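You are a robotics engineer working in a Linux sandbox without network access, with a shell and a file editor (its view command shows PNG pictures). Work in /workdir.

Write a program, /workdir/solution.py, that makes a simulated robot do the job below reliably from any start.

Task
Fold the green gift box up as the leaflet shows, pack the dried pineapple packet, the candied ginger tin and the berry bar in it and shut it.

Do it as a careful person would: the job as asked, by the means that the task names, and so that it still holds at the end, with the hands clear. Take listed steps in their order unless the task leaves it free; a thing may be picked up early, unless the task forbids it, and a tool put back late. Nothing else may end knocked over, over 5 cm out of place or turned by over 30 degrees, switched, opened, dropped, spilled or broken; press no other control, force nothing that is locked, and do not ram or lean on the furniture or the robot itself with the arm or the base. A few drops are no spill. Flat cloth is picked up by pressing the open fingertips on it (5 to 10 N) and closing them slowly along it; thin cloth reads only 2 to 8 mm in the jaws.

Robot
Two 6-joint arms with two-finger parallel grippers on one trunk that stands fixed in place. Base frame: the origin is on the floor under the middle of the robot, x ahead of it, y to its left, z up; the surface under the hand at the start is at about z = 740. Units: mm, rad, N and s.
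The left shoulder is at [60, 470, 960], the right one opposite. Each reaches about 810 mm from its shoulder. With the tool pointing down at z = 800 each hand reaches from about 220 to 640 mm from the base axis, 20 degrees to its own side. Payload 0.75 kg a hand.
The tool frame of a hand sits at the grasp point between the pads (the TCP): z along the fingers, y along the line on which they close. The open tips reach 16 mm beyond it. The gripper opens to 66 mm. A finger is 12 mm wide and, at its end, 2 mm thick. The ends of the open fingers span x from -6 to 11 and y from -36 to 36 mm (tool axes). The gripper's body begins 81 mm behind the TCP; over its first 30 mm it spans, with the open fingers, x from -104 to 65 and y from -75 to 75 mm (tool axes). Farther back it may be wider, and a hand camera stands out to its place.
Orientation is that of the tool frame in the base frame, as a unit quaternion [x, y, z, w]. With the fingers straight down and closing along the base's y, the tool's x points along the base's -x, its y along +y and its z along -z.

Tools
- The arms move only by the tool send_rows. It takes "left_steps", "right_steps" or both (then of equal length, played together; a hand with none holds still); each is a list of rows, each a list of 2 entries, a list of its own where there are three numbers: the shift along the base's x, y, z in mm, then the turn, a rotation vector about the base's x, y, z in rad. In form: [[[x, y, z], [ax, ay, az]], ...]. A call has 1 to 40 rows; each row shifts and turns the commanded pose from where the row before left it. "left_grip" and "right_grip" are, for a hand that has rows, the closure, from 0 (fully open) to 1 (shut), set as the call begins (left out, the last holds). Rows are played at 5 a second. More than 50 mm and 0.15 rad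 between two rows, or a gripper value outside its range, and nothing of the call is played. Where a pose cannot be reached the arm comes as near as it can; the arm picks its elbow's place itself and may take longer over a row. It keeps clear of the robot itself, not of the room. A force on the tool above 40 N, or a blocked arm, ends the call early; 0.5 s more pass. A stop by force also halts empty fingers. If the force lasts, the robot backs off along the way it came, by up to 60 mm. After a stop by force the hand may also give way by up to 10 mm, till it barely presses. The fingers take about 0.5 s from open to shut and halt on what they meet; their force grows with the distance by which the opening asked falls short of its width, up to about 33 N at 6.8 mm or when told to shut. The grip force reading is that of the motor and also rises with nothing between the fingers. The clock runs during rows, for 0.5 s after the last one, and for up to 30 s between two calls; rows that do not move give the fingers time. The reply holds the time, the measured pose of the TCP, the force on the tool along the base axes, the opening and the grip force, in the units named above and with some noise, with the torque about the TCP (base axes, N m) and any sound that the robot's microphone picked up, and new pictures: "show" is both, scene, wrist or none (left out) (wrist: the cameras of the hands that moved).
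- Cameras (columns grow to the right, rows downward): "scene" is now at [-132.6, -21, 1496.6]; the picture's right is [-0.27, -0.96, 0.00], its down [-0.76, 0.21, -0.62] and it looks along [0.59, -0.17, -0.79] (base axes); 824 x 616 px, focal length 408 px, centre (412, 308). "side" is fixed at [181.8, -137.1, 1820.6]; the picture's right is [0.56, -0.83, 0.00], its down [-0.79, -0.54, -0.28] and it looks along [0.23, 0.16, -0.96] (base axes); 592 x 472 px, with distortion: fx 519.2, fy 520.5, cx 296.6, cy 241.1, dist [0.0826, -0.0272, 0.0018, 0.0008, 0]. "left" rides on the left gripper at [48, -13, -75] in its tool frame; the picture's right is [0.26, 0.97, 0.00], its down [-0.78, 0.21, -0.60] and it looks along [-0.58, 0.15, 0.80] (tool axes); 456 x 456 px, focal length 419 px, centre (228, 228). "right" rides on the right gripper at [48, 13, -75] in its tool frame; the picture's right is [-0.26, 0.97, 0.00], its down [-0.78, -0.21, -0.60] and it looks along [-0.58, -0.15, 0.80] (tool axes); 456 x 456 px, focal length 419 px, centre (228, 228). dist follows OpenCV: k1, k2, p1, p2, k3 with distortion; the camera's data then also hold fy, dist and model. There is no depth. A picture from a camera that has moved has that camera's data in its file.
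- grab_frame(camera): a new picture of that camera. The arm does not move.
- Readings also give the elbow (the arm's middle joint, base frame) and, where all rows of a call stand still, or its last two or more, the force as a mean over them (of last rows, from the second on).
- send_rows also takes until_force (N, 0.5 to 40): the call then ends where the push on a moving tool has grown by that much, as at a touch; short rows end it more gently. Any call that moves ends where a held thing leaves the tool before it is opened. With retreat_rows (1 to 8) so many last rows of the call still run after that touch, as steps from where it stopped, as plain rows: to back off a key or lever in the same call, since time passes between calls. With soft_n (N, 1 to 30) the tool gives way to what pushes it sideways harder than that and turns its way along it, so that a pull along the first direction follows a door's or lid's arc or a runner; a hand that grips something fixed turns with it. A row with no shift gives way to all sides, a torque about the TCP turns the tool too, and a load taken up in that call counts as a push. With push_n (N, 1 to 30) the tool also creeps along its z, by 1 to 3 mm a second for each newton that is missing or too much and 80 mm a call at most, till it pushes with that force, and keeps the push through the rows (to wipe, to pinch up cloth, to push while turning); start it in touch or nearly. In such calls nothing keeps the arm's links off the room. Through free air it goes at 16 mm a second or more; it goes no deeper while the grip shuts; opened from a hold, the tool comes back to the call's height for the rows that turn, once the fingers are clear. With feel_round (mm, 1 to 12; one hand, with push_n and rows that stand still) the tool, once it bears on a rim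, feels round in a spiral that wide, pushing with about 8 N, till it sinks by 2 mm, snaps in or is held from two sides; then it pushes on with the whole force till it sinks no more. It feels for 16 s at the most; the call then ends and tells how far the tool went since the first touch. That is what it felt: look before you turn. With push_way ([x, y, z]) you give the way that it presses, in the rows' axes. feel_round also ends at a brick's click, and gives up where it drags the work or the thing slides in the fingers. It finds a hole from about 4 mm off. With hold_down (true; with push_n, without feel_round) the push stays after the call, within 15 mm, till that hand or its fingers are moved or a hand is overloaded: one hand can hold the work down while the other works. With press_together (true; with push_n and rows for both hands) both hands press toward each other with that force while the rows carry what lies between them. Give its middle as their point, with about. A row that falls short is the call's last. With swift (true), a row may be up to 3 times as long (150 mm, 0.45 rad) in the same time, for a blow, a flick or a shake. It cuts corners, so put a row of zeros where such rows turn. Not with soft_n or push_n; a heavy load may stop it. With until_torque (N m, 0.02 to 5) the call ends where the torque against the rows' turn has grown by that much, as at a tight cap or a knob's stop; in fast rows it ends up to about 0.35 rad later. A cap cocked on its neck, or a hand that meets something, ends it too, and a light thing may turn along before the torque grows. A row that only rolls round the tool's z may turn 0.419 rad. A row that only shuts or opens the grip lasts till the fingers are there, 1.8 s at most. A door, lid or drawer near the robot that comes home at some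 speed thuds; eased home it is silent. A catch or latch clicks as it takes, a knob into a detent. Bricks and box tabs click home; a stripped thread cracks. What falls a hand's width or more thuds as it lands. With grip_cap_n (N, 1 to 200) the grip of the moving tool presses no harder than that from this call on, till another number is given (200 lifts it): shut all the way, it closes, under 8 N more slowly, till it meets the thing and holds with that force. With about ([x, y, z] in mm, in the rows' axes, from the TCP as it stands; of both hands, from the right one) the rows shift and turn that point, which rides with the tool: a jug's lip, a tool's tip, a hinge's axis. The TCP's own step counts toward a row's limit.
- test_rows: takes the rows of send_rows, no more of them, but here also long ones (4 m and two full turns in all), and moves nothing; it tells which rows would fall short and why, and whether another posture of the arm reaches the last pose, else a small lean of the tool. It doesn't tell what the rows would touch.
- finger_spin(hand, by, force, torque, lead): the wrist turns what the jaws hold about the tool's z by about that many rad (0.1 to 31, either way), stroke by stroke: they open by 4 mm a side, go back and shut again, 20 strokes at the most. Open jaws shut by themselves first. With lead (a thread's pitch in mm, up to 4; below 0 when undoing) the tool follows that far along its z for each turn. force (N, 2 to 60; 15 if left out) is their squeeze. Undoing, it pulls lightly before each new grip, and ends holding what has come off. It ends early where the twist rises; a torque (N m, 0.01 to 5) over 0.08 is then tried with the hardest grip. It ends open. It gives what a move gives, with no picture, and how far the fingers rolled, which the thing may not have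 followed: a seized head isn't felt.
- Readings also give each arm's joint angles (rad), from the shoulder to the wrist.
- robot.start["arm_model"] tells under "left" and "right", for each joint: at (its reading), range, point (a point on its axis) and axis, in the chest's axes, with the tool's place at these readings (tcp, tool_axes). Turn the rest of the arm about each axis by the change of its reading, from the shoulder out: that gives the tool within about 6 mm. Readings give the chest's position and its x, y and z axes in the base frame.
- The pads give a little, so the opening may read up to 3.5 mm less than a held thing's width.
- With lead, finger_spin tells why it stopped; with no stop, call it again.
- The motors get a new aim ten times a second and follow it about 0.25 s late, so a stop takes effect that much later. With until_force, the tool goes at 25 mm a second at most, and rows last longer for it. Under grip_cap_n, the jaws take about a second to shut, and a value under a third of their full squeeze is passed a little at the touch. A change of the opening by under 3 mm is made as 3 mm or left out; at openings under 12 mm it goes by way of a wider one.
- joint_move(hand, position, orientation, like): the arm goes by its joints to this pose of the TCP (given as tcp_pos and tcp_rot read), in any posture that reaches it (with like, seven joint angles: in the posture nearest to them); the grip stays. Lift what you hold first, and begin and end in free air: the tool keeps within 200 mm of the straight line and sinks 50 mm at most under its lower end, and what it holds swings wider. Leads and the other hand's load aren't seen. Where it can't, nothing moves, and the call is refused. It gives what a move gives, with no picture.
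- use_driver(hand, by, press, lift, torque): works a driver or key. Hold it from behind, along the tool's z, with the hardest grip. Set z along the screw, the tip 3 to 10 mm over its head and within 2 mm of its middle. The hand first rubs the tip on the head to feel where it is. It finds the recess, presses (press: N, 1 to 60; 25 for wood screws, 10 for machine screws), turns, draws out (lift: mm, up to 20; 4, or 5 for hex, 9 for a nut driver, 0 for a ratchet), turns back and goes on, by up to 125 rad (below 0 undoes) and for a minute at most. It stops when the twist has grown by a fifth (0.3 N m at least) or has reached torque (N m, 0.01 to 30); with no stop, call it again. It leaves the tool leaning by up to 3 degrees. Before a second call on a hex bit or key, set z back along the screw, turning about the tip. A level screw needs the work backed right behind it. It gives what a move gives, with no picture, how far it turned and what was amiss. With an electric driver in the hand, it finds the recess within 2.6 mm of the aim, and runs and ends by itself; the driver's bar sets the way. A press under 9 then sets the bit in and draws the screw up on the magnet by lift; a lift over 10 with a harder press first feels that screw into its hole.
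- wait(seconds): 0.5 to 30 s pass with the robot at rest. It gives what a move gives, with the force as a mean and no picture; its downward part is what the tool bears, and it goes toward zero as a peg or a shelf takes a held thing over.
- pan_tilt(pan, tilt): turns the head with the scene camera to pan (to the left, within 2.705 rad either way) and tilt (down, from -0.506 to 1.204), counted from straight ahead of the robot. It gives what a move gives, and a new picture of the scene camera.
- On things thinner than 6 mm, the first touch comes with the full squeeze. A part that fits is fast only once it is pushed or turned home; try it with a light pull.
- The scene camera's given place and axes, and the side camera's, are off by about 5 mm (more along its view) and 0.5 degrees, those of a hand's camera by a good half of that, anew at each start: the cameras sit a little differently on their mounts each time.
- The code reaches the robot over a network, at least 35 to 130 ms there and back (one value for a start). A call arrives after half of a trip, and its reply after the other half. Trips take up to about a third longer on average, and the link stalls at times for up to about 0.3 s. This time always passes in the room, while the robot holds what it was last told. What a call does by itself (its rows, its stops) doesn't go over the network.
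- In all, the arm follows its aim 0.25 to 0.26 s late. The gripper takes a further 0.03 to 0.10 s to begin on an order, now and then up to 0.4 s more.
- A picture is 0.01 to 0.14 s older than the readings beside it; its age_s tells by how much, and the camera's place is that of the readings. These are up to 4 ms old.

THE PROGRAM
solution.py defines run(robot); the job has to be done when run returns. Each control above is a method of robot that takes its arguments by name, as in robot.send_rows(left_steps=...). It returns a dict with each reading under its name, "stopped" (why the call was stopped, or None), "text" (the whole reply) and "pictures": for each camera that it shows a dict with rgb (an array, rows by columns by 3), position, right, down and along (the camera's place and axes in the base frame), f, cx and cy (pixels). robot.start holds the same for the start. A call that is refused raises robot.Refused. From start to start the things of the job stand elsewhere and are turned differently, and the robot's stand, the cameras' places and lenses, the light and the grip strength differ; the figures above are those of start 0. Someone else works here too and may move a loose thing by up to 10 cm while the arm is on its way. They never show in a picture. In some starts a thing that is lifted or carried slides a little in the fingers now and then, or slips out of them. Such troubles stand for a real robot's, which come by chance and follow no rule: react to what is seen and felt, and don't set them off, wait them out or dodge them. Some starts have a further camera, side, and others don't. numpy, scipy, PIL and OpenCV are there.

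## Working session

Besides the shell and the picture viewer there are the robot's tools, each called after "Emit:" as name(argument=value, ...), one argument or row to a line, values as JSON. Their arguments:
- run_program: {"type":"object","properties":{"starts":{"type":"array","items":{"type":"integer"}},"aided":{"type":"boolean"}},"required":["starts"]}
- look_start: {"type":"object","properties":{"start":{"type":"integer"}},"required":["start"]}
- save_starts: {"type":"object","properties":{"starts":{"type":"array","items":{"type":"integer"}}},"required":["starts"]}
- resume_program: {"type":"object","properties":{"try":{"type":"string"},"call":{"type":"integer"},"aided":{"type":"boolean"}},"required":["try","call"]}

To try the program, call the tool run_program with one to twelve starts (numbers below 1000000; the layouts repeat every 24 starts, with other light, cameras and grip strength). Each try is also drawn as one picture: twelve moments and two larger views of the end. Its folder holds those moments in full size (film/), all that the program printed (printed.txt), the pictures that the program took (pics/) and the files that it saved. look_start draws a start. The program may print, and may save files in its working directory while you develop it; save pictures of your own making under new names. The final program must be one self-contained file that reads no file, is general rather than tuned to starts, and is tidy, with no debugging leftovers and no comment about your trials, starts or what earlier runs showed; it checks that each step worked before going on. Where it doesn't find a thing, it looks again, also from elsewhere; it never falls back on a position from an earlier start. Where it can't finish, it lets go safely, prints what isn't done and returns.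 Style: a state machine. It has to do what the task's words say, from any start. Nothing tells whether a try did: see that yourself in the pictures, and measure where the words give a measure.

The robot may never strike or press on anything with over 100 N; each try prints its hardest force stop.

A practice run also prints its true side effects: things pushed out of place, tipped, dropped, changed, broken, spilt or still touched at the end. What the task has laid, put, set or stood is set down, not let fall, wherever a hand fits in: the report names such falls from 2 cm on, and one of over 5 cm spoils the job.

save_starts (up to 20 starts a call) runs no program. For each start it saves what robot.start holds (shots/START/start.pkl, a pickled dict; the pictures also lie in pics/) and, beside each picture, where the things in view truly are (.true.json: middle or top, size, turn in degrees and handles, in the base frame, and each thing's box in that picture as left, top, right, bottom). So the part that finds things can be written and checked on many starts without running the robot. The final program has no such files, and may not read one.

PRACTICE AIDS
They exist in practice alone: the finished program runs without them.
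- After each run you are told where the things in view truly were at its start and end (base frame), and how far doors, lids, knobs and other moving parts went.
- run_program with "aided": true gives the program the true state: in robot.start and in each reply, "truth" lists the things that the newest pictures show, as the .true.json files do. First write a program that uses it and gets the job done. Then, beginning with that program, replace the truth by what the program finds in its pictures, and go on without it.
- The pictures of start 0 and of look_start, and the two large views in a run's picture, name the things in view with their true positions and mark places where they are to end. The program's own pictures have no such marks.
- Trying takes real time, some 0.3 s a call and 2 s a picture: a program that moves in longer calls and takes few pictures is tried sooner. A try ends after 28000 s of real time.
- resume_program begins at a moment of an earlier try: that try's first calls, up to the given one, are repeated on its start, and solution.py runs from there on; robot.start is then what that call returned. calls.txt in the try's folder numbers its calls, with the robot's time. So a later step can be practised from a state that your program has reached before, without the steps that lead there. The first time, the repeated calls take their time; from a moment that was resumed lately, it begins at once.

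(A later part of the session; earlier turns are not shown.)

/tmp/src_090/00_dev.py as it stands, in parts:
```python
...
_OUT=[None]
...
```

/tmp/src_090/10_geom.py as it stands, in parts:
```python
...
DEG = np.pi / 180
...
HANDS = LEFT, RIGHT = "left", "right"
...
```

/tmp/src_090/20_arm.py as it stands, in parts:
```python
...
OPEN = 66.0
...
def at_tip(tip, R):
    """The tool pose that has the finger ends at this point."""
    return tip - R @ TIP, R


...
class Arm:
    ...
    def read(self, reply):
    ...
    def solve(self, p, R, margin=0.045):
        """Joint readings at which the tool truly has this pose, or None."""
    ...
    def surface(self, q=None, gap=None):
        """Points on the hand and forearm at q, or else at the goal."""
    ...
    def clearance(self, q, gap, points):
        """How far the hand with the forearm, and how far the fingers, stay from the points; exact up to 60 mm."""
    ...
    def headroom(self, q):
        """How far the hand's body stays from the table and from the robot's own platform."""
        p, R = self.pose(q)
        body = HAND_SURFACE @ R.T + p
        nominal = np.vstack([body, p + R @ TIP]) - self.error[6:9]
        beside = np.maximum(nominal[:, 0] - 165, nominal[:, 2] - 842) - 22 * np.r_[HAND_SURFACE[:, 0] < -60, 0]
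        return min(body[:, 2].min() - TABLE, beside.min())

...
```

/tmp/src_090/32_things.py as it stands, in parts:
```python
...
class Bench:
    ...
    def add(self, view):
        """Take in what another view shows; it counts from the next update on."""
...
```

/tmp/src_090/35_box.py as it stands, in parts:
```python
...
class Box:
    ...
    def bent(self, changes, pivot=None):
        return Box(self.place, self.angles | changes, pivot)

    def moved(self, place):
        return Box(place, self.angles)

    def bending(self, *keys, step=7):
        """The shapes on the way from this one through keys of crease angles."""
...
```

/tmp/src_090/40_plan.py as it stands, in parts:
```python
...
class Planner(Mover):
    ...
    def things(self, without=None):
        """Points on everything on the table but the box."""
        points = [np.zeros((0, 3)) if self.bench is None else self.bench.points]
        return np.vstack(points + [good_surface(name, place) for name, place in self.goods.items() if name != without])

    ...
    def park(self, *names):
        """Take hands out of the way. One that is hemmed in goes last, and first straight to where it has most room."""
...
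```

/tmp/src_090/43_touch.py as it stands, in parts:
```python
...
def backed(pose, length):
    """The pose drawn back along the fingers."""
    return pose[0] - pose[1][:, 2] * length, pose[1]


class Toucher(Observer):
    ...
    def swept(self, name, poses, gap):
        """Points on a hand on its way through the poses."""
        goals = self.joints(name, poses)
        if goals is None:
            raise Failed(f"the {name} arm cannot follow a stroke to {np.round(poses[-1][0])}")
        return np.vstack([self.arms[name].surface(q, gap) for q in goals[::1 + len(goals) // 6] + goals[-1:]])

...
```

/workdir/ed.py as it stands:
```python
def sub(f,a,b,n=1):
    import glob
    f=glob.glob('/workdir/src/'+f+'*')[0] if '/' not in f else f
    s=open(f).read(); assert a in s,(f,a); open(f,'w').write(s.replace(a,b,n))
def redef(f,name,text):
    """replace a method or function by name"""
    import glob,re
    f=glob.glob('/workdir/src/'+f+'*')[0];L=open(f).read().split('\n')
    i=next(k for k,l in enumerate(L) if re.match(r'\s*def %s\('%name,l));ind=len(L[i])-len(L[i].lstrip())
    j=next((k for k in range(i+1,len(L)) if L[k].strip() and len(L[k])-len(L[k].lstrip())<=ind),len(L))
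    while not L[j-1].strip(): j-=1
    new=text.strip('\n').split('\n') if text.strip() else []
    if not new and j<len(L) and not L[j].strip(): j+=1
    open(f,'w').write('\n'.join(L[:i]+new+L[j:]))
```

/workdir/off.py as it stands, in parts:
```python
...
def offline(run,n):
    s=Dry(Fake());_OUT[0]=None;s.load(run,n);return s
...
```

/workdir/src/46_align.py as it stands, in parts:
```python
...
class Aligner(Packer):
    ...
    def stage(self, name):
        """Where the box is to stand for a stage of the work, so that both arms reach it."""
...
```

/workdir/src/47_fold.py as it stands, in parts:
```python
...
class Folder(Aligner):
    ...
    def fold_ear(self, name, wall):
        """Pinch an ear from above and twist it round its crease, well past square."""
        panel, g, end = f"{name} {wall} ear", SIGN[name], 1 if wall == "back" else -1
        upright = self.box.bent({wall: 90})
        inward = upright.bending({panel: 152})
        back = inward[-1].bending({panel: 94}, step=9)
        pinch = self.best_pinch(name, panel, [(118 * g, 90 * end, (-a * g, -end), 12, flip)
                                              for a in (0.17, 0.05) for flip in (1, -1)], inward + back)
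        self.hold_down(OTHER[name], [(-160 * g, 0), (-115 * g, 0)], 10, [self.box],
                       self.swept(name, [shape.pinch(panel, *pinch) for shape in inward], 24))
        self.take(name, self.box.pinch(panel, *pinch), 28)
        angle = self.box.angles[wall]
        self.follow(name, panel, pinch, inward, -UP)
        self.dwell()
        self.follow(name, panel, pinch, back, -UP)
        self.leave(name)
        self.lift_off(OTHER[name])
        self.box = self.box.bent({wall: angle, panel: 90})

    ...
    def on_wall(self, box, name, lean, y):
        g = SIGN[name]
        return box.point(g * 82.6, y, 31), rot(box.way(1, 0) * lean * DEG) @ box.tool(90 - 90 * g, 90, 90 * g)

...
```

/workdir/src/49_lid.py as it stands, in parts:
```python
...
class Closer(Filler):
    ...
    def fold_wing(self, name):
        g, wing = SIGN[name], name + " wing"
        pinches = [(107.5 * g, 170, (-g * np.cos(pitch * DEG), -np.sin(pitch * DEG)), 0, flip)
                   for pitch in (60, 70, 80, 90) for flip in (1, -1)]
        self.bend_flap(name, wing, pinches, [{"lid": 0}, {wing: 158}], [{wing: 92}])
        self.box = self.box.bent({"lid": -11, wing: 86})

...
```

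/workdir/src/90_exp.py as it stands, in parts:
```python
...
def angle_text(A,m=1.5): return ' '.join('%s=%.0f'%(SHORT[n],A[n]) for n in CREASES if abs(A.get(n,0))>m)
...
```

```bash
cd /workdir && cat src/48_pack.py src/50_job.py src/90_exp.py; cat fuzz.py; cat /tmp/t1.py
```

```text
# ---------------------------------------------------------------- packing

PLAY = 6  # by which the jaws open in the box


class Filler(Folder):
    """Puts the goods into the open tray."""

    def slot(self, name):
        """Where one of the goods is to lie in the box: the packet near the middle, the others to either side of it.

        That leaves room for the fingers and for the lid's flaps."""
        across = to_table(SHAPE[PACKET], self.packed.get(PACKET, vec(4, 2, 0)))[:, 0]
        return vec({PACKET: 4, TIN: np.clip(across.max() + 26, 44, 52), BAR: np.clip(across.min() - 28, -45, -38)}[name], 2)

    def way_into_box(self, grasp, place):
        tip, R = on_good(grasp, self.in_box(place), TABLE + CARD)
        return [(tip + UP * height, R) for height in (68, 54, 40, 28, 18, 10, 5, 0)]

    def find_slot(self, name, grasps):
        """The first of the grasps with which one of the goods can be set down in its slot, and its place there."""
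        arm, points = self.arms[LEFT], np.vstack([self.box.raised(), self.things(name)])
        for grasp, closing in itertools.product(grasps, (90, 270) if name == TIN else (0, 180)):
            place = np.r_[self.slot(name), closing * DEG - np.arctan2(grasp.axes[1, 1], grasp.axes[0, 1])]
            goals = self.joints(LEFT, self.way_into_box(grasp, place))
            if goals is not None and abs(goals[0][5]) < 2.8:
                body, fingers = arm.clearance(goals[-1], SIZE[name][0] + PLAY, points)
                if min(body, arm.headroom(goals[-1])) > 6 and fingers > -4:
                    return grasp, place
        return None

    def pack(self, name):
        found = self.find_slot(name, self.free_grasps(name, self.see_good(name)))
        if found is None:
            self.fetch(name)
        else:
            self.put_in(name, *found)

    def put_in(self, name, grasp, place):
        self.pick(name, grasp)
        self.reach(LEFT, *self.way_into_box(grasp, place)[0])
        self.check_held()
        self.confirm_box()
        down = self.way_into_box(self.grasp_seen(name, grasp), place)
        self.stroke(LEFT, unloaded(down[:1]))
        self.settle(LEFT)
        self.stroke(LEFT, unloaded(down[1:4]))
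        self.settle(LEFT)
        self.stroke(LEFT, unloaded(down[4:]) + [(*down[-1], -1.5 * UP)])
        self.let_go(self.in_box(place), self.arms[LEFT].gap + PLAY)
        self.slide(LEFT, down[-1][0] + 60 * UP, step=12)

    def reseat(self, name):
        """Take one of the goods up again in the box and set it down in its slot, if the jaws get at it."""
        place = self.in_box(self.packed[name])
        found = self.find_slot(name, self.free_grasps(name, place, -1))
        self.reseated[name] += 1
        if found is not None:
            self.goods[name] = place
            del self.packed[name]
            self.put_in(name, *found)

    def find_packed(self, view, name):
        """Score and place of one of the goods in the box. The packet's green end is hard to tell from the card, so the
        turn that it was left with is preferred."""
        anywhere = find_good(view, name, self.box.place, 75, TABLE + CARD)[1]
        left_at = self.in_box(self.packed[name]) if name in self.packed else self.goods.get(name, anywhere)
        near, other = (find_again(view, name, place, 25, TABLE + CARD) for place in (left_at, anywhere))
        return near if near[0] > other[0] - 0.08 else other

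    def see_packed(self):
        """Look into the box from above and note which of the goods lie in it, and where."""
        names = set(self.packed) | {name for name in self.unsure
                                    if np.linalg.norm((self.goods.get(name, self.box.place) - self.box.place)[:2]) < 140}
        if not names & self.unsure:
            return
        self.park(RIGHT)
        view = self.view_from_above(LEFT, self.box.place)
        self.park(LEFT)
        found = {name: self.find_packed(view, name) for name in names}
        self.unsure, self.packed = self.unsure | names, {}
        for name, (score, place) in sorted(found.items(), key=lambda item: -item[1][0]):
            local = np.r_[to_local(place[:2], self.box.place), place[2] - self.box.place[2]]
            trace("  packed", name, score, local[:2], round(local[2] / DEG))
            free = all(outside(SHAPE[other], to_local(local[:2], own)) > 0 for other, own in self.packed.items())
            if score > GOOD_SCORE and free and (abs(local[:2]) < (75, 45)).all():
                self.packed[name] = local
                self.goods.pop(name, None)
                self.unsure.remove(name)

    def misplaced(self):
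        """One of the packed goods that lies where the lid's flaps have to go, on another, or in the slot of another."""
        for name in (name for name in (BAR, TIN, PACKET) if name in self.packed and self.reseated[name] < 2):
            rim = to_table(along_polygon(SHAPE[name], 6)[0], self.packed[name])
            room = [75.5 - abs(rim[:, 0]).max(), rim[:, 1].min() + 47]
            for other in set(SIZE) - {name}:
                needed = -4 if other in self.packed else 8 if other == BAR else 2
                place = self.packed.get(other, np.r_[self.slot(other), 0])
                room.append(outside(SHAPE[other], to_local(rim, place)).min() - needed)
            if min(room) < 0:
                return name
        return None


# ---------------------------------------------------------------- the state machine

class Job(Closer):
    """Each state looks at the work, then either does one step and stays, or passes on to the state it returns."""

    VISITS = 20  # to one state, before the job is given up

    def __init__(self, robot):
        super().__init__(robot)
        self.failures = 0  # of steps, one after the other

    def astray(self, stage, distance, turn):
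        """Whether the box is off its place for a stage. With each failed step, less is allowed."""
        miss, share = self.stage(stage) - self.box.place, 0.4 ** self.failures
        return np.linalg.norm(miss[:2]) > distance * share or abs(wrap(miss[2])) > turn * share * DEG

    def survey(self):
        """find the box, the goods and what else stands on the table"""
        for name in HANDS:
            self.synchronise(name)
        self.park(*HANDS)
        scene = self.see_blank()
        matches = {name: find_good(scene, name, (450, 50), 330) for name in SIZE}
        self.goods = {name: place for name, (score, place) in matches.items() if score > GOOD_SCORE}
        self.bench = Bench(scene, self.box.place, self.goods)
        self.map_bench(itertools.chain(self.calibrate_arm(LEFT), self.calibrate_arm(RIGHT)))
        self.map_bench([self.view_from_above(LEFT, spot) for spot in ((340, 330), (480, 330), (400, 170))])
        for name in SIZE:
            self.see_good(name)
        self.bench.goods = dict(self.goods)
        self.bench.update()
        return self.align

    def align_step(self):
        """Clear the way or drag the blank on. Tells whether there was anything to do."""
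        legs = self.route() if self.astray("flat", 12, 3) else []
        if self.make_room([place for leg in legs for place in leg] or [self.box.place]):
            return True
        if legs:
            self.drag_blank(legs[0])
        return bool(legs)

    def align(self):
        """bring the flat box to the work place"""
        self.find_unsure()
        self.park(*HANDS)
        self.see_blank()
        if self.align_step():
            return self.align
        for name in HANDS:
            self.calibrate_arm(name)
        return self.front_and_back

    def front_and_back(self):
        """fold the front and back walls up"""
        angles = self.look()
        if angles["front"] > 72 and angles["back"] > 62:
            return self.ears
        if angles["back"] < 40 and self.astray("flat", 25, 8):
            self.align_step()
        elif angles["back"] > 62:
            self.raise_front()
        elif angles[WING] < 17:
            self.scoop_wing()
        elif angles[WING] < 48:
            self.raise_wing()
        elif angles["front"] < 15:
            self.crease_front()
        else:
            self.raise_back()
        return self.front_and_back

    def next_ear(self):
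        """The first ear that is not folded in yet."""
        ears = [(name, wall) for name in (RIGHT, LEFT) for wall in ("back", "front")]
        return next((ear for ear in ears if self.box.angles["%s %s ear" % ear] < 74), None)

    def ears(self):
        """fold the four ears in"""
        self.look()
        if self.astray("walls", 22, 7):
            self.shift_by_front()
        elif self.next_ear():
            self.fold_ear(*self.next_ear())
        else:
            return self.sides
        return self.ears

    def stands(self, name):
        """Whether a side wall stays rolled over by itself."""
        angles = self.box.angles
        return angles[name + " outer"] > 78 and angles[name + " top"] + angles[name + " inner"] > 150

    def sides(self):
        """fold the side walls over the ears"""
        angles = self.look()
        self.locked &= {name for name in HANDS if self.stands(name)}
        name = next((name for name in (RIGHT, LEFT) if name not in self.locked), None)
        if name is None:
            return self.fill
        clicks = self.clicks
        if self.stands(name):
            self.press_side(name)
            self.locked.add(name)
        elif self.astray("walls", 22, 7):
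            self.shift_by_front()
        elif angles[name + " outer"] < 14:
            self.crease_side(name)
        else:
            self.fold_side(name)
        if self.clicks > clicks:
            self.locked.add(name)
        return self.sides

    def fill(self):
        """pack the goods"""
        self.look()
        self.see_packed()
        self.find_unsure()
        self.park(LEFT)
        missing = [name for name in SIZE if name not in self.packed]
        if not missing and not self.misplaced():
            return self.lid
        if self.astray("fill", 20, 8):
            self.shift_by_wall("fill")
        elif self.misplaced():
            self.reseat(self.misplaced())
        else:
            self.pack(missing[0])
        return self.fill

    def lid(self):
        """fold the lid's flaps and shut the box"""
        angles = self.look()
        if angles["lid"] > 87:
            return self.finish
        if self.astray("lid", *((14, 6) if angles["tuck"] < 50 else (25, 9))):
            self.shift_by_wall("lid")
        elif angles["lid"] > 55:
            self.press_lid()
        elif angles["lid"] < -30:
            self.raise_lid()
        elif angles["right wing"] < 79:
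            self.fold_wing(RIGHT)
        elif angles["left wing"] < 79:
            self.fold_wing(LEFT)
        elif angles["tuck"] < 50:
            self.fold_tuck()
        else:
            self.shut_lid()
        return self.lid

    def finish(self):
        """see that the box stays shut"""
        self.dwell()
        angles = self.look()
        if angles["lid"] < 86:
            return self.lid
        if min(angles["left wing"], angles["right wing"], angles["tuck"]) < 70:
            print("Not done: a flap of the lid seems to be outside")
        else:
            print("Done: the box is folded, packed and shut")
        return None

    def free_hands(self):
        """Set down what is being carried, let go of the card and draw both hands back."""
        if self.in_hand:
            self.put_back()
        for name in HANDS:
            with contextlib.suppress(Failed):
                if self.arms[name].tip()[2] < TABLE + 200:
                    self.leave(name, 45, OPEN * (self.arms[name].gap > 0.35))

    def run(self):
        state, visits, told = self.survey, collections.Counter(), set()
        while state is not None and visits[state] < self.VISITS:
            visits[state] += 1
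            try:
                state, self.failures = state(), 0
            except Exception as trouble:
                if str(trouble) not in told:
                    print(f"Trouble while trying to {state.__doc__}: {trouble}")
                told.add(str(trouble))
                self.failures += 1
                    self.free_hands()
        if state is not None:
                self.park(*HANDS)
            print("Not done: could not", state.__doc__)


# ---- experiment helpers
import traceback, os
TRUE={'front wall':'front','back wall':'back','lid':'lid','tuck flap':'tuck'}
SHORT={'front':'F','back':'B','lid':'Lid','tuck':'Tk'}
for s_ in HANDS:
    for a_,b_,c_ in (('front ear','front ear','FE'),('back ear','back ear','BE'),('outer wall','outer','O'),('wall top','top','T'),('inner wall','inner','I'),('lid wing','wing','W')):
        TRUE[s_+' '+a_]=s_+' '+b_;SHORT[s_+' '+b_]=s_[0]+c_
def angle_text(A,m=1.5): return ' '.join('%s=%.0f'%(SHORT[n],A[n]) for n in CREASES if abs(A.get(n,0))>m)
def truth_text(r):
    T=r.get('truth',[])
    return ' '.join(['~%d,%d,%d/%d/%d'%(*t['centre'],t['yaw'],t['tilt']) for t in T if t['name']=='green gift box']+[angle_text({TRUE[t['name'][15:]]:t['now'] for t in T if t['name'].startswith('green gift box') and 'now' in t})])
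def good_name(n): return next((g for g,k in ((PACKET,'pineapple'),(TIN,'ginger'),(BAR,'berry')) if k in n),None)
class Spy:
    def __init__(s,robot): s.robot=robot; s.start=robot.start; s.Refused=robot.Refused; s.n=0; s.last=robot.start; s.keys=set(robot.start)|{'left_mean force','right_mean force'}; s.true={t['name']:t for t in robot.start.get('truth',[])}; s.job=None
    def __getattr__(s,name):
        f=getattr(s.robot,name)
        def call(**k):
            r=f(**k); s.last=r; s.n+=1
            for t in r.get('truth',[]): s.true[t['name']]=t
            for line in r['text'].split('\n'):
                if line.split(':')[0] not in s.keys and 'joints allow' not in line and 'stops so far' not in line and name!='grab_frame': trace('   TEXT',s.n,line[:160])
            if name=='send_rows' and s.job is not None:
                j=s.job
                for h in HANDS:
                    if h+'_steps' in k:
                        a=j.arms[h];a.read(r);B=(lambda p:np.round(j.box.local(p)+(0,0,CARD/2),1)) if j.box is not None else np.round
                        print(s.n,[f.name for f in traceback.extract_stack()[:-1] if f.name not in('send','play','stroke','go','call','wrapped','run','exp','<module>')][-3:],h[0],B(a.tip(a.goal)),'is',B(a.tip()),'gap',a.gap,'F',np.round(rz(-j.box.place[2])@a.force) if j.box is not None else '',truth_text(r),file=j.detail,flush=True)
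            return r
        return call
STEPS='scoop_wing raise_wing crease_front raise_back raise_front shift_by_front fold_ear crease_side fold_side press_side shift_by_wall pack reseat raise_lid fold_wing fold_tuck shut_lid press_lid drag_blank make_room fetch drag_good free_hands calibrate_arm'.split()
def logged(n):
    def wrapped(s,*a,**k):
        if n!='make_room': trace('STEP',n,*[x for x in a if isinstance(x,str)],'call',s.robot.n)
        s.step=n+' '+' '.join(x for x in a if isinstance(x,str));s.stale=True
        try: return getattr(super(Lab,s),n)(*a,**k)
        except Failed as e:
            trace('FAILED',e,[f.name for f in traceback.extract_tb(e.__traceback__)][1:]);s.fails+=1
            if s.fails>s.max_fails: raise KeyboardInterrupt
            raise
        except Exception as e:
            trace('BUG',repr(e),[(f.name,f.lineno) for f in traceback.extract_tb(e.__traceback__)]);raise KeyboardInterrupt
    return wrapped
class Lab(Job):
    max_fails=3;until=None;use_truth=True
    def __init__(s,robot):
        _OUT[0]=open('out.txt','w');s.detail=open('detail.txt','w'); super().__init__(Spy(robot)); s.robot.job=s; s.shots=[];s.pics={}; s.gauge=None; s.step='';s.stale=True;s.fails=0;s.k=0
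    def play(s,goals,gaps=None,*a,**k):
        if s.box is not None:
            for h,g in goals.items():
                o=s.arms[OTHER[h]];A=s.arms[h];gap=(gaps or {}).get(h,A.gap);os_=o.surface();th=s.things()
                w={'hands':min(min(A.clearance(q,gap,os_)) for q in g[::2]),'fixed':min(A.headroom(q) for q in g),'things':min(A.clearance(q,gap,th)[0] for q in g[::2])}
                w={n:round(x) for n,x in w.items() if x<5}
                if w: trace('   NEAR',s.robot.n+1,h,w)
        super().play(goals,gaps,*a,**k)
    def true_place(s):
        t=s.robot.true['green gift box'];return vec(t['centre'][0],t['centre'][1],t['yaw']*DEG)
    def true_box(s):
        return Box(s.true_place()+s.gauge,{TRUE[n[15:]]:t['now'] for n,t in s.robot.true.items() if n.startswith('green gift box') and 'now' in t})
    def true_goods(s):
        return {good_name(n):np.r_[np.array(t['centre'][:2])+s.gauge[:2],t['centre'][2],t.get('yaw',0),t.get('tilt',0)] for n,t in s.robot.true.items() if good_name(n) and 'centre' in t}
    def see_blank(s):
        v=super().see_blank()
        if 'green gift box' in s.robot.true:
            s.gauge=s.box.place-s.true_place();s.gauge[2]=wrap(s.gauge[2]);trace('blank',s.box.place[:2],round(s.box.place[2]/DEG,1),'gauge',s.gauge[:2],round(s.gauge[2]/DEG,1))
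        return v
    def align(s):
        """align"""
        if s.box is not None and s.bench is not None: s.keep()
        return super().align()
    def see_good(s,name):
        p=super().see_good(name);trace('  good',name,p[:2],round(p[2]/DEG),'true',s.true_goods().get(name) if s.gauge is not None else '');return p
    def record(s,kind,pics,guess,before):
        (lambda d:pickle.dump(d,open('shot_%d.pkl'%s.robot.n,'wb')))(dict(kind=kind,step=s.step,n=s.robot.n,pics={c:pics[c] for c in ('scene',LEFT,RIGHT) if c in pics},true=dict(s.robot.true),gauge=s.gauge,guess=(guess.place,guess.angles),before=(before.place,before.angles),locked=set(s.locked),fit=(s.box.place,s.box.angles),arms={h:dict(a.__dict__) for h,a in s.arms.items()},goods=dict(s.goods),packed=dict(s.packed)))
    def look(s):
        if s.reply is s.seen_after: return s.box.angles
        guess,before=s.box,s.seen_box;s.pics={}
        try: super().look()
        finally: s.record('look',s.pics,guess,before);s.pics={}
        extra=''
        if 'truth' in s.robot.last:
            t=s.true_box();A=lambda b:{n:b.angles[n]+b.angles[PANELS[n][0]] if 'inner' in n else b.angles[n] for n in CREASES if 'top' not in n}
            big={n:A(s.box)[n]-A(t)[n] for n in A(t)};d=s.box.place-t.place
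            if np.hypot(*d[:2])>2.5 or abs(wrap(d[2]))>1.5*DEG or max(map(abs,big.values()))>5: extra='ERR %.1f %.1f %.1f '%(*d[:2],wrap(d[2])/DEG)+angle_text(big,4)
        trace('LOOK',s.box.place[:2].round(),round(s.box.place[2]/DEG),angle_text(s.box.angles,4),extra,*['%s:%s'%(g[:3],np.round(np.r_[to_local(p[:2],s.box.place),p[2:]])) for g,p in s.true_goods().items() if g in s.packed])
        s.keep()
        if s.until and s.until(s): raise KeyboardInterrupt
        return s.box.angles
    def scene(s):
        v=super().scene();s.pics['scene']=v.picture;return v
    def hand_view(s,name,picture=None):
        v=super().hand_view(name,picture);s.pics.setdefault(name,v.picture);return v
    def keep(s):
        d={k:v for k,v in s.__dict__.items() if k in('goods','packed','gauge','locked','clicks','unsure')}
        pickle.dump(dict(d=d,arms={h:dict(a.__dict__) for h,a in s.arms.items()},box=(s.box.place,s.box.angles),n=s.robot.n,true=s.robot.true),open('state_%d.pkl'%s.robot.n,'wb'))
        if not os.path.exists('bench.pkl'): pickle.dump(s.bench.__dict__,open('bench.pkl','wb'));trace('holder',s.bench.find_holder(),'true',[t['centre'] for n,t in s.robot.true.items() if 'basil' in n])
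    def load(s,run,n):
        d=pickle.load(open('/workdir/runs/%s/state_%d.pkl'%(run,n),'rb'));s.__dict__.update(d['d']);s.box=s.seen_box=Box(*d['box']);s.seen_scene=s.scene();s.seen_after=s.reply;s.robot.n=d['n'];s.robot.true=d['true'];s.stale=False
        s.bench=Bench.__new__(Bench);s.bench.__dict__.update(pickle.load(open('/workdir/runs/%s/bench.pkl'%run,'rb')))
        for h in HANDS: s.arms[h].__dict__.update(d['arms'][h])
    def run_from(s,state):
        s.survey=state;s.run()
    def snap(s,tag,cams=('scene',)):
        for c in cams:
            p=s.robot.grab_frame(camera=c)['pictures'][c];im=p['rgb'][...,::-1]
            if c in('scene','side'):
                u,v=np.int32(View(p).project(s.box.point(0,30,30)));im=cv2.copyMakeBorder(im,200,200,200,200,0)[v+200-114:v+200+114,u+200-114:u+200+114];im=cv2.resize(im,None,fx=2,fy=2,interpolation=cv2.INTER_CUBIC)
            cv2.imwrite('s%02d_%s.png'%(s.k,tag),cv2.convertScaleAbs(im,alpha=1.35));s.k+=1
for n_ in STEPS: setattr(Lab,n_,logged(n_))
def run(robot):
    if 'left' not in robot.start.get('pictures',{}) or 'right' not in robot.start['pictures']:
        st=pickle.load(open('/workdir/shots/12/start.pkl','rb'));robot.start.update({k:v for k,v in st.items() if k not in robot.start or k=='pictures'})
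    s=Lab(robot);t0=time.time()
    try: exp(s)
    except (Exception,KeyboardInterrupt):
        e=sys.exc_info();trace('ABORT',repr(e[1])[:200],[(f.name,f.lineno) for f in traceback.extract_tb(e[2])][1:] if e[0] is not KeyboardInterrupt else '')
    trace('END calls',s.robot.n,'real',round(time.time()-t0),'cpu',round(time.process_time()),'MB',__import__('resource').getrusage(0).ru_maxrss//1024)

# perturb saved states and see whether each step still finds a plan: python3 fuzz.py n run...
exec(open('/workdir/off.py').read())
import copy
N=int(sys.argv[1]);rng=np.random.default_rng(1);cnt=collections.Counter()
STAGE={'scoop_wing':'flat','raise_wing':'flat','crease_front':'flat','raise_back':'flat','raise_front':'flat','fold_ear':'walls','crease_side':'walls','fold_side':'walls','press_side':'walls','raise_lid':'lid','fold_wing':'lid','fold_tuck':'lid','shut_lid':'lid','shift_by_front':None,'shift_by_wall':None}
for run in sys.argv[2:]:
    D='/workdir/runs/'+run;ns=sorted(int(f.split('_')[-1][:-4]) for f in glob.glob(D+'/state_*'));seen=set()
    for l in open(D+'/out.txt'):
        w=l.split()
        if w[0]!='STEP' or w[1] not in STAGE or tuple(w[1:-2]) in seen or int(w[-1]) not in ns: continue
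        seen.add(tuple(w[1:-2]))
        for k in range(N):
            s=offline(run,int(w[-1]));_OUT[0]=open('/dev/null','w');s.max_fails=99;b=s.box
            ang={n:a+rng.normal(0,2) for n,a in b.angles.items() if abs(a)>5 and n.split()[-1] not in('top','inner')}
            d=rng.normal(0,1,3)*(6,6,2*DEG);s.box=b.moved(b.place+d).bent(ang);b=s.box
            for h in HANDS: s.arms[h].gap=OPEN
            cnt['all']+=1
            try: getattr(s,w[1])(*w[2:-2]);s.park(*HANDS)
            except Failed as e:
                st=STAGE[w[1]];off=np.round((b.place-s.stage(st))/(1,1,DEG)) if st else b.place.round();ok=''
                if st:
                    s=offline(run,int(w[-1]));_OUT[0]=open('/dev/null','w');s.max_fails=99;s.box=b.moved(s.stage(st))
                    try: getattr(s,w[1])(*w[2:-2]);ok='centred ok'
                    except Failed: ok='CENTRED FAILS'
                print(run,*w[1:-2],off,str(e)[:60],ok,flush=True)
print(cnt)
exec(open('/workdir/off.py').read())
for run in ('089_start34','089_start38','089_start46'):
    n=int([l for l in open('/workdir/runs/%s/out.txt'%run) if l.startswith('STEP fold_wing right')][0].split()[-1])
    s=offline(run,n);name=RIGHT;arm=s.arms[name];th=s.things();g=1;wing='right wing';print(run,angle_text(s.box.angles))
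    s.box=s.box.moved(s.stage('lid')).bent({'lid':-15})
    there=s.box.bending({"lid": 0}, {wing: 158});shapes=there+there[-1].bending({wing:92})
    hands=s.swept(LEFT,[s.on_wall(s.box,LEFT,45,8)],8)
    for y in (170,160):
      for pitch in (50,60,70,80):
        for flip in (1,-1):
            pinch=(107.5*g,y,(-g*np.cos(pitch*DEG),-np.sin(pitch*DEG)),0,flip)
            poses=[b.pinch(wing,*pinch) for b in shapes];P=[backed(poses[0],30)]+poses+[backed(poses[-1],34)];B=shapes[:1]+shapes+shapes[-1:]
            Q=[arm.solve(*at_tip(*p)) for p in P];bad=[i for i,q in enumerate(Q) if q is None]
            if len(bad)>8: continue
            R=np.array([(min(arm.clearance(q,10,hands))-12,min(arm.clearance(q,10,th)),arm.clearance(q,10,b.surface())[0],arm.headroom(q)+10,(q[2]-.5)*100,(q[4]-.2)*150) for q,b in zip(Q,B) if q is not None])
            print(y,pitch,flip,len(P),'bad',bad,R.min(0).round(),R.argmin(0))
```

```bash
cd /workdir && cat off.py && ls runs | tail -30 && cat > /tmp/t1.py <<'E'
exec(open('/workdir/off.py').read())
for run in ('089_start34','089_start38','089_start46','090_start28','090_start47'):
    try: n=int([l for l in open('/workdir/runs/%s/out.txt'%run) if l.startswith('STEP fold_wing right')][0].split()[-1])
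    except Exception as e: print(run,e);continue
    s=offline(run,n);name=RIGHT;arm=s.arms[name];th=s.things();g=1;wing='right wing';print(run,angle_text(s.box.angles))
    s.box=s.box.moved(s.stage('lid')+(6,6,0)).bent({'lid':-15})
    hands=s.swept(LEFT,[s.on_wall(s.box,LEFT,45,8)],8)
    for lid in (0,8):
      there=s.box.bending({"lid": lid}, {wing: 158});shapes=there+there[-1].bending({wing:92})
      for y in (170,):
       for pitch in (80,90,100,110):
        for flip in (1,):
            pinch=(107.5*g,y,(-g*np.cos(pitch*DEG),-np.sin(pitch*DEG)),0,flip)
            poses=[b.pinch(wing,*pinch) for b in shapes];P=[backed(poses[0],30)]+poses+[backed(poses[-1],34)];B=shapes[:1]+shapes+shapes[-1:]
            Q=[arm.solve(*at_tip(*p)) for p in P];bad=[i for i,q in enumerate(Q) if q is None]
            if len(bad)>20: continue
            R=np.array([(min(arm.clearance(q,10,hands))-12,min(arm.clearance(q,10,th)),arm.clearance(q,10,b.surface())[0],arm.headroom(q)+10,(q[2]-.5)*100,(q[4]-.2)*150) for q,b in zip(Q,B) if q is not None])
            print(lid,y,pitch,flip,len(P),'bad',bad,R.min(0).round(),R.argmin(0))
E
python3 /tmp/t1.py
```

```text
# offline Lab from a saved state
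import sys,os,pickle,time
_a=sys.argv;sys.argv=['x'];exec(open('/workdir/dry.py').read().split('find_good=lambda')[0]);sys.argv=_a
def offline(run,n):
    s=Dry(Fake());_OUT[0]=None;s.load(run,n);return s
def benchmap(s,extra=None):
    b=s.bench;im=np.full((400,760,3),255,np.uint8)
    P=lambda p:np.int32(np.column_stack([(560-p[:,1])*.62,(780-p[:,0])*.62]))
    for (u,v),z in zip(P(b.points),b.points[:,2]): cv2.circle(im,(u,v),2,[int(max(0,220-(z-740)*1.5))]*3,-1)
    for n in PANELS: cv2.polylines(im,[P(s.box.outline(n))],True,(0,150,0))
    for n,c in ((PACKET,(220,180,0)),(TIN,(255,100,0)),(BAR,(200,0,100))):
        if n in s.goods: cv2.fillPoly(im,[P(to_table(SHAPE[n],s.goods[n]))],c)
    if extra is not None:
        for u,v in P(extra): cv2.circle(im,(u,v),1,(0,0,255),-1)
    cv2.line(im,P(vec(b.near_edge,500)[None])[0],P(vec(b.near_edge,-500)[None])[0],(0,0,0));return im
import json
def load_pic(path):
    d=json.load(open(path[:-4]+'.json'));d['rgb']=cv2.imread(path)[...,::-1].copy();return d
def survey_views(run):
    n=min(int(f.split('_')[-1][:-4]) for f in glob.glob('/workdir/runs/%s/state_*'%run));s=offline(run,n);V=[]
    for f in sorted(glob.glob('/workdir/runs/%s/pics/*.png'%run)):
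        k,c=os.path.basename(f)[:-4].split('_')
        if 0<int(k)<=n and c!='side':
            p=load_pic(f);V.append(View(p,None if c=='scene' else s.arms[c].camera(p)))
    return s,V
084_start3
084_start9
085_start0
086_start0
087_start0
088_start18
089_start25
089_start26
089_start28
089_start29
089_start30
089_start31
089_start32
089_start34
089_start35
089_start37
089_start38
089_start46
090_start36
090_start39
090_start40
090_start41
090_start43
090_start44
090_start45
090_start47
090_start52
090_start53
090_start56
090_start70
089_start34 F=92 B=89 Lid=-10 lFE=90 lBE=90 lO=89 lT=90 lI=90 rFE=90 rBE=90 rW=51 rO=89 rT=90 rI=90
0 170 80 1 33 bad [17, 18, 19, 20, 21, 22, 23, 24] [ 30.  61.  17. 159.  11. 134.] [17  0 17 12 17  4]
0 170 90 1 33 bad [0, 1, 19, 20, 21, 22] [ 42.  61.  20. 179.   6. 179.] [18  0 17  5 17  2]
0 170 100 1 33 bad [0, 1, 2, 3, 32] [ 49.  61.  14. 194.   5. 182.] [ 0  0  2 18  0 16]
0 170 110 1 33 bad [0, 1, 2, 3, 4, 5, 6, 7, 8, 9, 10, 11, 12, 13, 28, 29, 30, 31, 32] [ 49.  61.  20. 183.   4. 159.] [0 0 0 0 0 6]
8 170 80 1 34 bad [] [ 17.  61.  12. 134.   1. 110.] [20  0 21 13 21  5]
8 170 90 1 34 bad [0, 1] [ 34.  61.  19. 153.  14. 152.] [22  0 21  6  0  3]
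8 170 100 1 34 bad [0, 1, 2, 3] [ 43.  61.  14. 170.  16. 150.] [ 8  0  3 17  0 17]
8 170 110 1 34 bad [0, 1, 2, 3, 4, 5, 6, 7, 8, 33] [ 47.  61.  11. 178.   3. 129.] [22  0  0 12  0 12]
089_start38 F=92 B=89 Lid=-10 lFE=90 lBE=90 lO=90 lT=90 lI=90 rFE=90 rBE=90 rW=51 rO=87 rT=90 rI=90
0 170 80 1 33 bad [18, 19, 20, 21, 22, 23] [ 25.  61.  17. 151.   7. 133.] [18  0 18 12 18  4]
0 170 90 1 33 bad [0, 1] [ 43.  61.  19. 171.   5. 177.] [22  0 20  5 18  2]
0 170 100 1 33 bad [0, 1, 2, 3, 32] [ 49.  61.  14. 186.  14. 178.] [ 0  0  3 18  0 16]
0 170 110 1 33 bad [0, 1, 2, 3, 4, 5, 6, 7, 8, 9, 10, 11, 12, 29, 30, 31, 32] [ 49.  61.  20. 183.   6. 156.] [0 0 0 0 0 7]
8 170 80 1 34 bad [] [ 17.  61.  11. 129.  10. 109.] [20  0 21 13 21  5]
8 170 90 1 34 bad [0, 1] [ 34.  61.  19. 145.  22. 151.] [22  0 18  6  0  3]
8 170 100 1 34 bad [0, 1, 2, 3] [ 43.  61.  14. 162.  23. 148.] [ 8  0  4 17  0 17]
8 170 110 1 34 bad [0, 1, 2, 3, 4, 5, 6] [ 47.  61.   4. 170.   3. 127.] [24  0  0 14  0 14]
089_start46 F=92 B=89 Lid=-12 lFE=90 lBE=90 lO=90 lT=90 lI=90 rFE=90 rBE=90 rW=52 rO=88 rT=90 rI=90
0 170 80 1 33 bad [17, 18, 19, 20, 21, 22, 23, 24] [ 30.  61.  17. 160.  12. 139.] [17  0 17 12 17  4]
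0 170 90 1 33 bad [0, 1, 20, 21] [ 43.  61.  19. 180.   1. 184.] [20  0 17  5 18  2]
0 170 100 1 33 bad [0, 1, 2, 3, 32] [ 49.  61.  14. 195.   6. 187.] [ 0  0  2 18  0 16]
0 170 110 1 33 bad [0, 1, 2, 3, 4, 5, 6, 7, 8, 9, 10, 11, 12, 13, 28, 29, 30, 31, 32] [ 49.  61.  20. 183.   6. 164.] [0 0 0 0 0 6]
8 170 80 1 34 bad [] [ 17.  61.  12. 136.   3. 115.] [20  0 21 13 21  5]
8 170 90 1 34 bad [0, 1] [ 34.  61.  19. 154.  15. 156.] [22  0 18  6  0  3]
8 170 100 1 34 bad [0, 1, 2, 3] [ 44.  61.  14. 171.  17. 154.] [ 8  0  3 17  0 17]
8 170 110 1 34 bad [0, 1, 2, 3, 4, 5, 6, 7, 8, 33] [ 47.  61.  11. 179.   5. 133.] [ 3  0  0 12  0 12]
090_start28 [Errno 2] No such file or directory: '/workdir/runs/090_start28/out.txt'
090_start47 F=92 B=89 Lid=-7 Tk=2 lFE=90 lBE=90 lO=89 lT=90 lI=90 rFE=90 rBE=90 rW=59 rO=90 rT=90 rI=90
0 170 80 1 32 bad [16, 17, 18, 19, 20, 21, 22, 23] [ 29.  61.  17. 159.  11. 136.] [15  0 15 20 15  4]
0 170 90 1 32 bad [0, 1, 19, 20] [ 41.  61.  19. 179.   1. 179.] [14  0 16  4 16  2]
0 170 100 1 32 bad [0, 1, 2, 3, 31] [ 49.  61.  14. 194.   6. 182.] [ 0  0  0 14  0 15]
0 170 110 1 32 bad [0, 1, 2, 3, 4, 5, 6, 7, 8, 9, 10, 11, 12, 27, 28, 29, 30, 31] [ 49.  61.  21. 184.   6. 159.] [ 0  0 13 13 13  6]
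8 170 80 1 33 bad [] [ 16.  61.  11. 134.   2. 112.] [19  0 20 29 20  5]
8 170 90 1 33 bad [0, 1] [ 33.  61.  19. 153.  13. 152.] [21  0 17  5  0  3]
8 170 100 1 33 bad [0, 1, 2, 3] [ 42.  61.  14. 169.  17. 149.] [26  0  1 16  0 16]
8 170 110 1 33 bad [0, 1, 2, 3, 4, 5, 6, 7, 32] [ 46.  61.  12. 178.   5. 128.] [ 3  0  0 12  0 12]
```

```bash
cd /workdir && python3 - <<'E'
exec(open('/workdir/ed.py').read())
sub('49_lid','for pitch in (60, 70, 80, 90) for flip in (1, -1)]','for pitch in (60, 70, 75, 80, 85, 90) for flip in (1, -1)]')
sub('49_lid','[{"lid": 0}, {wing: 158}]','[{"lid": 6}, {wing: 158}]')
sub('47_fold','for a in (0.17, 0.05) for flip in (1, -1)], inward + back)','for a in (0.17, 0.05, 0.3) for flip in (1, -1)], [self.box] + inward + back)')
E
sed -e "s/^for run in sys.argv\[2:\]:/ONLY=os.environ.get('ONLY','')\nfor run in sys.argv[2:]:/" -e "s/        seen.add(tuple(w\[1:-2\]))/        if ONLY not in ' '.join(w[1:-2]): continue\n        seen.add(tuple(w[1:-2]))/" fuzz.py > /tmp/f.py && cp /tmp/f.py fuzz.py
R=$(ls runs | grep -E '^(089|090)_' | tr '\n' ' ')
(ONLY=fold_wing timeout 560 python3 fuzz.py 4 $R > /tmp/fa.txt 2>&1 &) ; ONLY=fold_ear timeout 560 python3 fuzz.py 2 $R > /tmp/fb.txt 2>&1; sleep 5; cat /tmp/fa.txt /tmp/fb.txt
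```

```text
089_start26 fold_wing right [ 3. -2.  1.] the right hand finds no way to take the right wing centred ok
089_start46 fold_wing right [-1.  1.  0.] the right hand finds no way to take the right wing CENTRED FAILS
090_start36 fold_wing right [ 1. 10. -2.] the right hand finds no way to take the right wing centred ok
Counter({'all': 152})
Counter({'all': 184})
```

```bash
cd /workdir && cat > /tmp/t1.py <<'E'
exec(open('/workdir/off.py').read())
for run in ('089_start46','089_start26','090_start36'):
    n=int([l for l in open('/workdir/runs/%s/out.txt'%run) if l.startswith('STEP fold_wing right')][0].split()[-1])
    s=offline(run,n);name=RIGHT;arm=s.arms[name];th=s.things();g=1;wing='right wing';print(run,angle_text(s.box.angles),s.stage('lid'),[a.error[6:8] for a in s.arms.values()])
    b0=s.box
    for l0,w0 in ((-12,50),(-17,50),(-17,45),(-22,50)):
      s.box=b0.moved(s.stage('lid')).bent({'lid':l0,wing:w0})
      hands=s.swept(LEFT,[s.on_wall(s.box,LEFT,45,8)],8)
      there=s.box.bending({"lid": 6}, {wing: 158});shapes=there+there[-1].bending({wing:92})
      for y in (170,160):
       out=[]
       for pitch in (70,75,80,85,90):
            pinch=(107.5*g,y,(-g*np.cos(pitch*DEG),-np.sin(pitch*DEG)),0,1)
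            poses=[b.pinch(wing,*pinch) for b in shapes];P=[backed(poses[0],30)]+poses+[backed(poses[-1],34)];B=shapes[:1]+shapes+shapes[-1:]
            Q=[arm.solve(*at_tip(*p)) for p in P];bad=[i for i,q in enumerate(Q) if q is None]
            R=np.array([(min(arm.clearance(q,10,hands))-12,min(arm.clearance(q,10,th)),arm.clearance(q,10,b.surface())[0],arm.headroom(q)+10,(q[2]-.5)*100,(q[4]-.2)*150) for q,b in zip(Q,B) if q is not None])
            out.append('%d:%s'%(pitch,bad if bad else '%d(%d)'%(R.min(),R.min(0).argmin())))
       print(l0,w0,y,*out)
E
python3 /tmp/t1.py
```

```text
089_start46 F=92 B=89 Lid=-12 lFE=90 lBE=90 lO=90 lT=90 lI=90 rFE=90 rBE=90 rW=52 rO=88 rT=90 rI=90 [376.66  33.19  -1.57] [array([12.32, -5.1 ]), array([ 4.99, -4.51])]
-12 50 170 70:[19, 20, 21, 22] 75:[20, 21] 80:8(4) 85:15(2) 90:[0]
-12 50 160 70:[19, 20, 21, 22] 75:[20, 21] 80:2(2) 85:5(2) 90:1(4)
-17 50 170 70:[20, 21, 22, 23] 75:[21, 22] 80:8(4) 85:[0] 90:[0, 1]
-17 50 160 70:[20, 21, 22, 23] 75:[21, 22] 80:2(2) 85:5(2) 90:[0, 1]
-17 45 170 70:[21, 22, 23, 24] 75:[22, 23] 80:8(4) 85:[0] 90:[0, 1]
-17 45 160 70:[21, 22, 23, 24] 75:[22, 23] 80:2(2) 85:5(2) 90:[0, 1]
-22 50 170 70:[21, 22, 23, 24] 75:[22, 23] 80:0(4) 85:[0, 1] 90:[0, 1, 2]
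-22 50 160 70:[21, 22, 23, 24] 75:[22, 23] 80:2(2) 85:[0, 1] 90:[0, 1, 2]
089_start26 F=92 B=89 Lid=-10 lFE=90 lBE=90 lO=88 lT=90 lI=90 rFE=90 rBE=90 rW=54 rO=90 rT=90 rI=90 [383.22  46.58  -1.57] [array([15.49,  9.18]), array([14.94,  7.99])]
-12 50 170 70:[19, 20, 21, 22] 75:[20, 21] 80:11(2) 85:15(2) 90:1(4)
-12 50 160 70:[19, 20, 21, 22] 75:[20, 21] 80:2(2) 85:5(2) 90:8(4)
-17 50 170 70:[20, 21, 22, 23] 75:[21, 22] 80:11(2) 85:5(4) 90:[0, 1]
-17 50 160 70:[20, 21, 22, 23] 75:[21, 22] 80:2(2) 85:5(2) 90:[0, 1]
-17 45 170 70:[21, 22, 23, 24] 75:[22, 23] 80:11(2) 85:6(4) 90:[0, 1]
-17 45 160 70:[21, 22, 23, 24] 75:[22, 23] 80:2(2) 85:5(2) 90:[0, 1]
-22 50 170 70:[21, 22, 23, 24] 75:[22, 23] 80:9(4) 85:[0, 1] 90:[0, 1, 2]
-22 50 160 70:[21, 22, 23, 24] 75:[22, 23] 80:2(2) 85:[0] 90:[0, 1]
090_start36 F=89 B=89 Lid=-11 lFE=90 lBE=90 lO=90 lT=90 lI=90 rFE=90 rBE=90 rW=51 rO=88 rT=90 rI=90 [383.51  39.72  -1.57] [array([16.62,  2.43]), array([14.4,  1. ])]
-12 50 170 70:[19, 20, 21, 22] 75:[20, 21] 80:9(4) 85:15(2) 90:[0]
-12 50 160 70:[19, 20, 21, 22] 75:[20, 21] 80:2(2) 85:5(2) 90:4(4)
-17 50 170 70:[20, 21, 22, 23] 75:[21, 22] 80:9(4) 85:0(4) 90:[0, 1]
-17 50 160 70:[20, 21, 22, 23] 75:[21, 22] 80:2(2) 85:5(2) 90:[0, 1]
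-17 45 170 70:[21, 22, 23, 24] 75:[22, 23] 80:9(4) 85:1(4) 90:[0, 1]
-17 45 160 70:[21, 22, 23, 24] 75:[22, 23] 80:2(2) 85:5(2) 90:[0, 1]
-22 50 170 70:[21, 22, 23, 24] 75:[22, 23] 80:4(4) 85:[0, 1] 90:[0, 1, 2]
-22 50 160 70:[21, 22, 23, 24] 75:[22, 23] 80:2(2) 85:[0, 1] 90:[0, 1, 2]
```

```bash
cd /workdir && cat > /tmp/t2.py <<'E'
exec(open('/workdir/off.py').read())
run=sys.argv[1]
L=[l.split() for l in open('/workdir/runs/%s/out.txt'%run) if l.startswith('STEP')]
seen=set()
for w in L:
    if w[1] not in('raise_lid','fold_wing','fold_tuck','shut_lid') or tuple(w[1:-2]) in seen: continue
    seen.add(tuple(w[1:-2]));print(w[1:-2], 'rows dx=-20..20; cols dy=-30..20')
    for dx in (-20,-10,0,10,20):
        row=''
        for dy in (-30,-20,-10,0,10,20):
            s=offline(run,int(w[-1]));_OUT[0]=open('/dev/null','w');s.max_fails=99
            s.box=s.box.moved(s.stage('lid')+(dx,dy,0))
            if w[1]=='fold_wing': s.box=s.box.bent({'lid':s.box.angles['lid']-4})
            for h in HANDS: s.arms[h].gap=OPEN
            try: getattr(s,w[1])(*w[2:-2]);s.park(*HANDS);row+=' .'
            except Failed as e: row+=' X'
        print('%4d'%dx,row,flush=True)
E
(python3 /tmp/t2.py 089_start46 > /tmp/fa.txt 2>&1 &); python3 /tmp/t2.py 090_start36 > /tmp/fb.txt 2>&1; sleep 8; paste /tmp/fa.txt /tmp/fb.txt
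```

```text
['raise_lid'] rows dx=-20..20; cols dy=-30..20	['raise_lid'] rows dx=-20..20; cols dy=-30..20
 -20  . . . . . .	 -20  . . . . . .
 -10  . . . . . .	 -10  . . . . . .
   0  . . . . . .	   0  . . . . . .
  10  . . . . . .	  10  . . . . . .
  20  . . . . . .	  20  . . . . . .
['fold_wing', 'right'] rows dx=-20..20; cols dy=-30..20	['fold_wing', 'right'] rows dx=-20..20; cols dy=-30..20
 -20  . . . . . .	 -20  . . . . . .
 -10  . . . . . X	 -10  . . . . . X
   0  . . . . X X	   0  . . . . . X
  10  . . . X X X	  10  . . . X X X
  20  . . . X X X	  20  . . . X X X
['fold_wing', 'left'] rows dx=-20..20; cols dy=-30..20	['fold_wing', 'left'] rows dx=-20..20; cols dy=-30..20
 -20  . . . . . .	 -20  . . . . . .
 -10  . . . . . .	 -10  . . . . . .
   0  . . . . . .	   0  . . . . . .
  10  . . . . . .	  10  . . . . . .
  20  . . . . . .	  20  . . . . . .
['fold_tuck'] rows dx=-20..20; cols dy=-30..20	['fold_tuck'] rows dx=-20..20; cols dy=-30..20
 -20  . . . . . .	 -20  . . . . . .
 -10  . . . . . .	 -10  . . . . . .
   0  . . . . . .	   0  . . . . . .
  10  . . . . . .	  10  . . . . . .
  20  . . . . . .	  20  . . . . . .
	['shut_lid'] rows dx=-20..20; cols dy=-30..20
	 -20  . . . . . .
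	 -10  . . . . . .
	   0  . . . . . .
	  10  . . . . . .
	  20  . . . . . .
```

```bash
cd /workdir && cat /tmp/fa.txt | tail -6; cat > /tmp/t3.py <<'E'
exec(open('/workdir/off.py').read())
import io
for run in sys.argv[1:]:
  L=[l.split() for l in open('/workdir/runs/%s/out.txt'%run) if l.startswith('STEP')]
  seen=set()
  for w in L:
    if w[1] not in('raise_lid','fold_wing','fold_tuck','shut_lid') or tuple(w[1:-2]) in seen: continue
    seen.add(tuple(w[1:-2]));row=''
    for d in ((0,0),(-4,-8),(-8,-8),(-4,-16),(-14,-18),(6,-18)):
            s=offline(run,int(w[-1]));_OUT[0]=io.StringIO();s.max_fails=99
            s.box=s.box.moved(s.stage('lid')+(*d,0))
            for h in HANDS: s.arms[h].gap=OPEN
            m={h:9 for h in HANDS};hr={h:99 for h in HANDS};op=s.play
            def play(goals,*a,**k):
                for h,g in goals.items(): m[h]=min(m[h],min(q[2] for q in g));hr[h]=min(hr[h],min(s.arms[h].headroom(q) for q in g))
                op(goals,*a,**k)
            s.play=play
            try: getattr(s,w[1])(*w[2:-2]);row+=' | %.2f %.2f h%d %d'%(m[LEFT],m[RIGHT],hr[LEFT],hr[RIGHT])
            except Failed as e: row+=' | X'
    print(run,*w[1:-2],row,flush=True)
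E
python3 /tmp/t3.py 089_start46 090_start36
```

```text
['fold_tuck'] rows dx=-20..20; cols dy=-30..20
 -20  . . . . . .
 -10  . . . . . .
   0  . . . . . .
  10  . . . . . .
  20  . . . . . .
089_start46 raise_lid  | 1.96 1.33 h41 15 | 1.94 1.38 h37 15 | 1.94 1.40 h33 15 | 1.90 1.40 h37 15 | 1.91 1.46 h27 15 | 1.88 1.35 h47 15
089_start46 fold_wing right  | 1.96 0.73 h41 99 | 1.94 0.83 h37 99 | 1.94 0.66 h33 99 | 1.90 0.70 h37 99 | 1.91 0.80 h27 99 | 1.88 0.85 h47 99
089_start46 fold_wing left  | 1.00 1.62 h99 48 | 0.98 1.67 h99 44 | 1.01 1.67 h99 40 | 0.94 1.70 h99 44 | 0.99 1.73 h99 34 | 0.85 1.69 h99 54
089_start46 fold_tuck  | 1.02 1.62 h92 48 | 1.01 1.67 h92 44 | 1.03 1.67 h92 40 | 0.96 1.70 h92 44 | 1.01 1.73 h90 34 | 0.88 1.69 h92 54
090_start36 raise_lid  | 1.96 1.35 h44 11 | 1.93 1.40 h40 11 | 1.94 1.42 h36 11 | 1.90 1.42 h40 11 | 1.91 1.47 h30 11 | 1.88 1.37 h50 11
090_start36 fold_wing right  | 1.96 0.74 h44 99 | 1.93 0.67 h40 99 | 1.94 0.71 h36 99 | 1.90 0.74 h40 99 | 1.91 0.83 h30 99 | 1.88 0.67 h50 99
090_start36 fold_wing left  | 1.00 1.63 h99 46 | 0.99 1.67 h99 42 | 1.02 1.68 h99 38 | 0.95 1.71 h99 42 | 1.00 1.73 h99 32 | 0.86 1.70 h99 52
090_start36 fold_tuck  | 1.07 1.63 h91 46 | 1.06 1.67 h91 42 | 1.08 1.68 h89 38 | 1.02 1.71 h91 42 | 1.17 1.73 h86 32 | 0.95 1.70 h91 52
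090_start36 shut_lid  | 1.21 1.82 h66 65 | 1.19 1.86 h63 65 | 1.20 1.87 h59 65 | 1.14 1.88 h63 65 | 1.18 1.92 h55 65 | 1.09 1.85 h72 65
```

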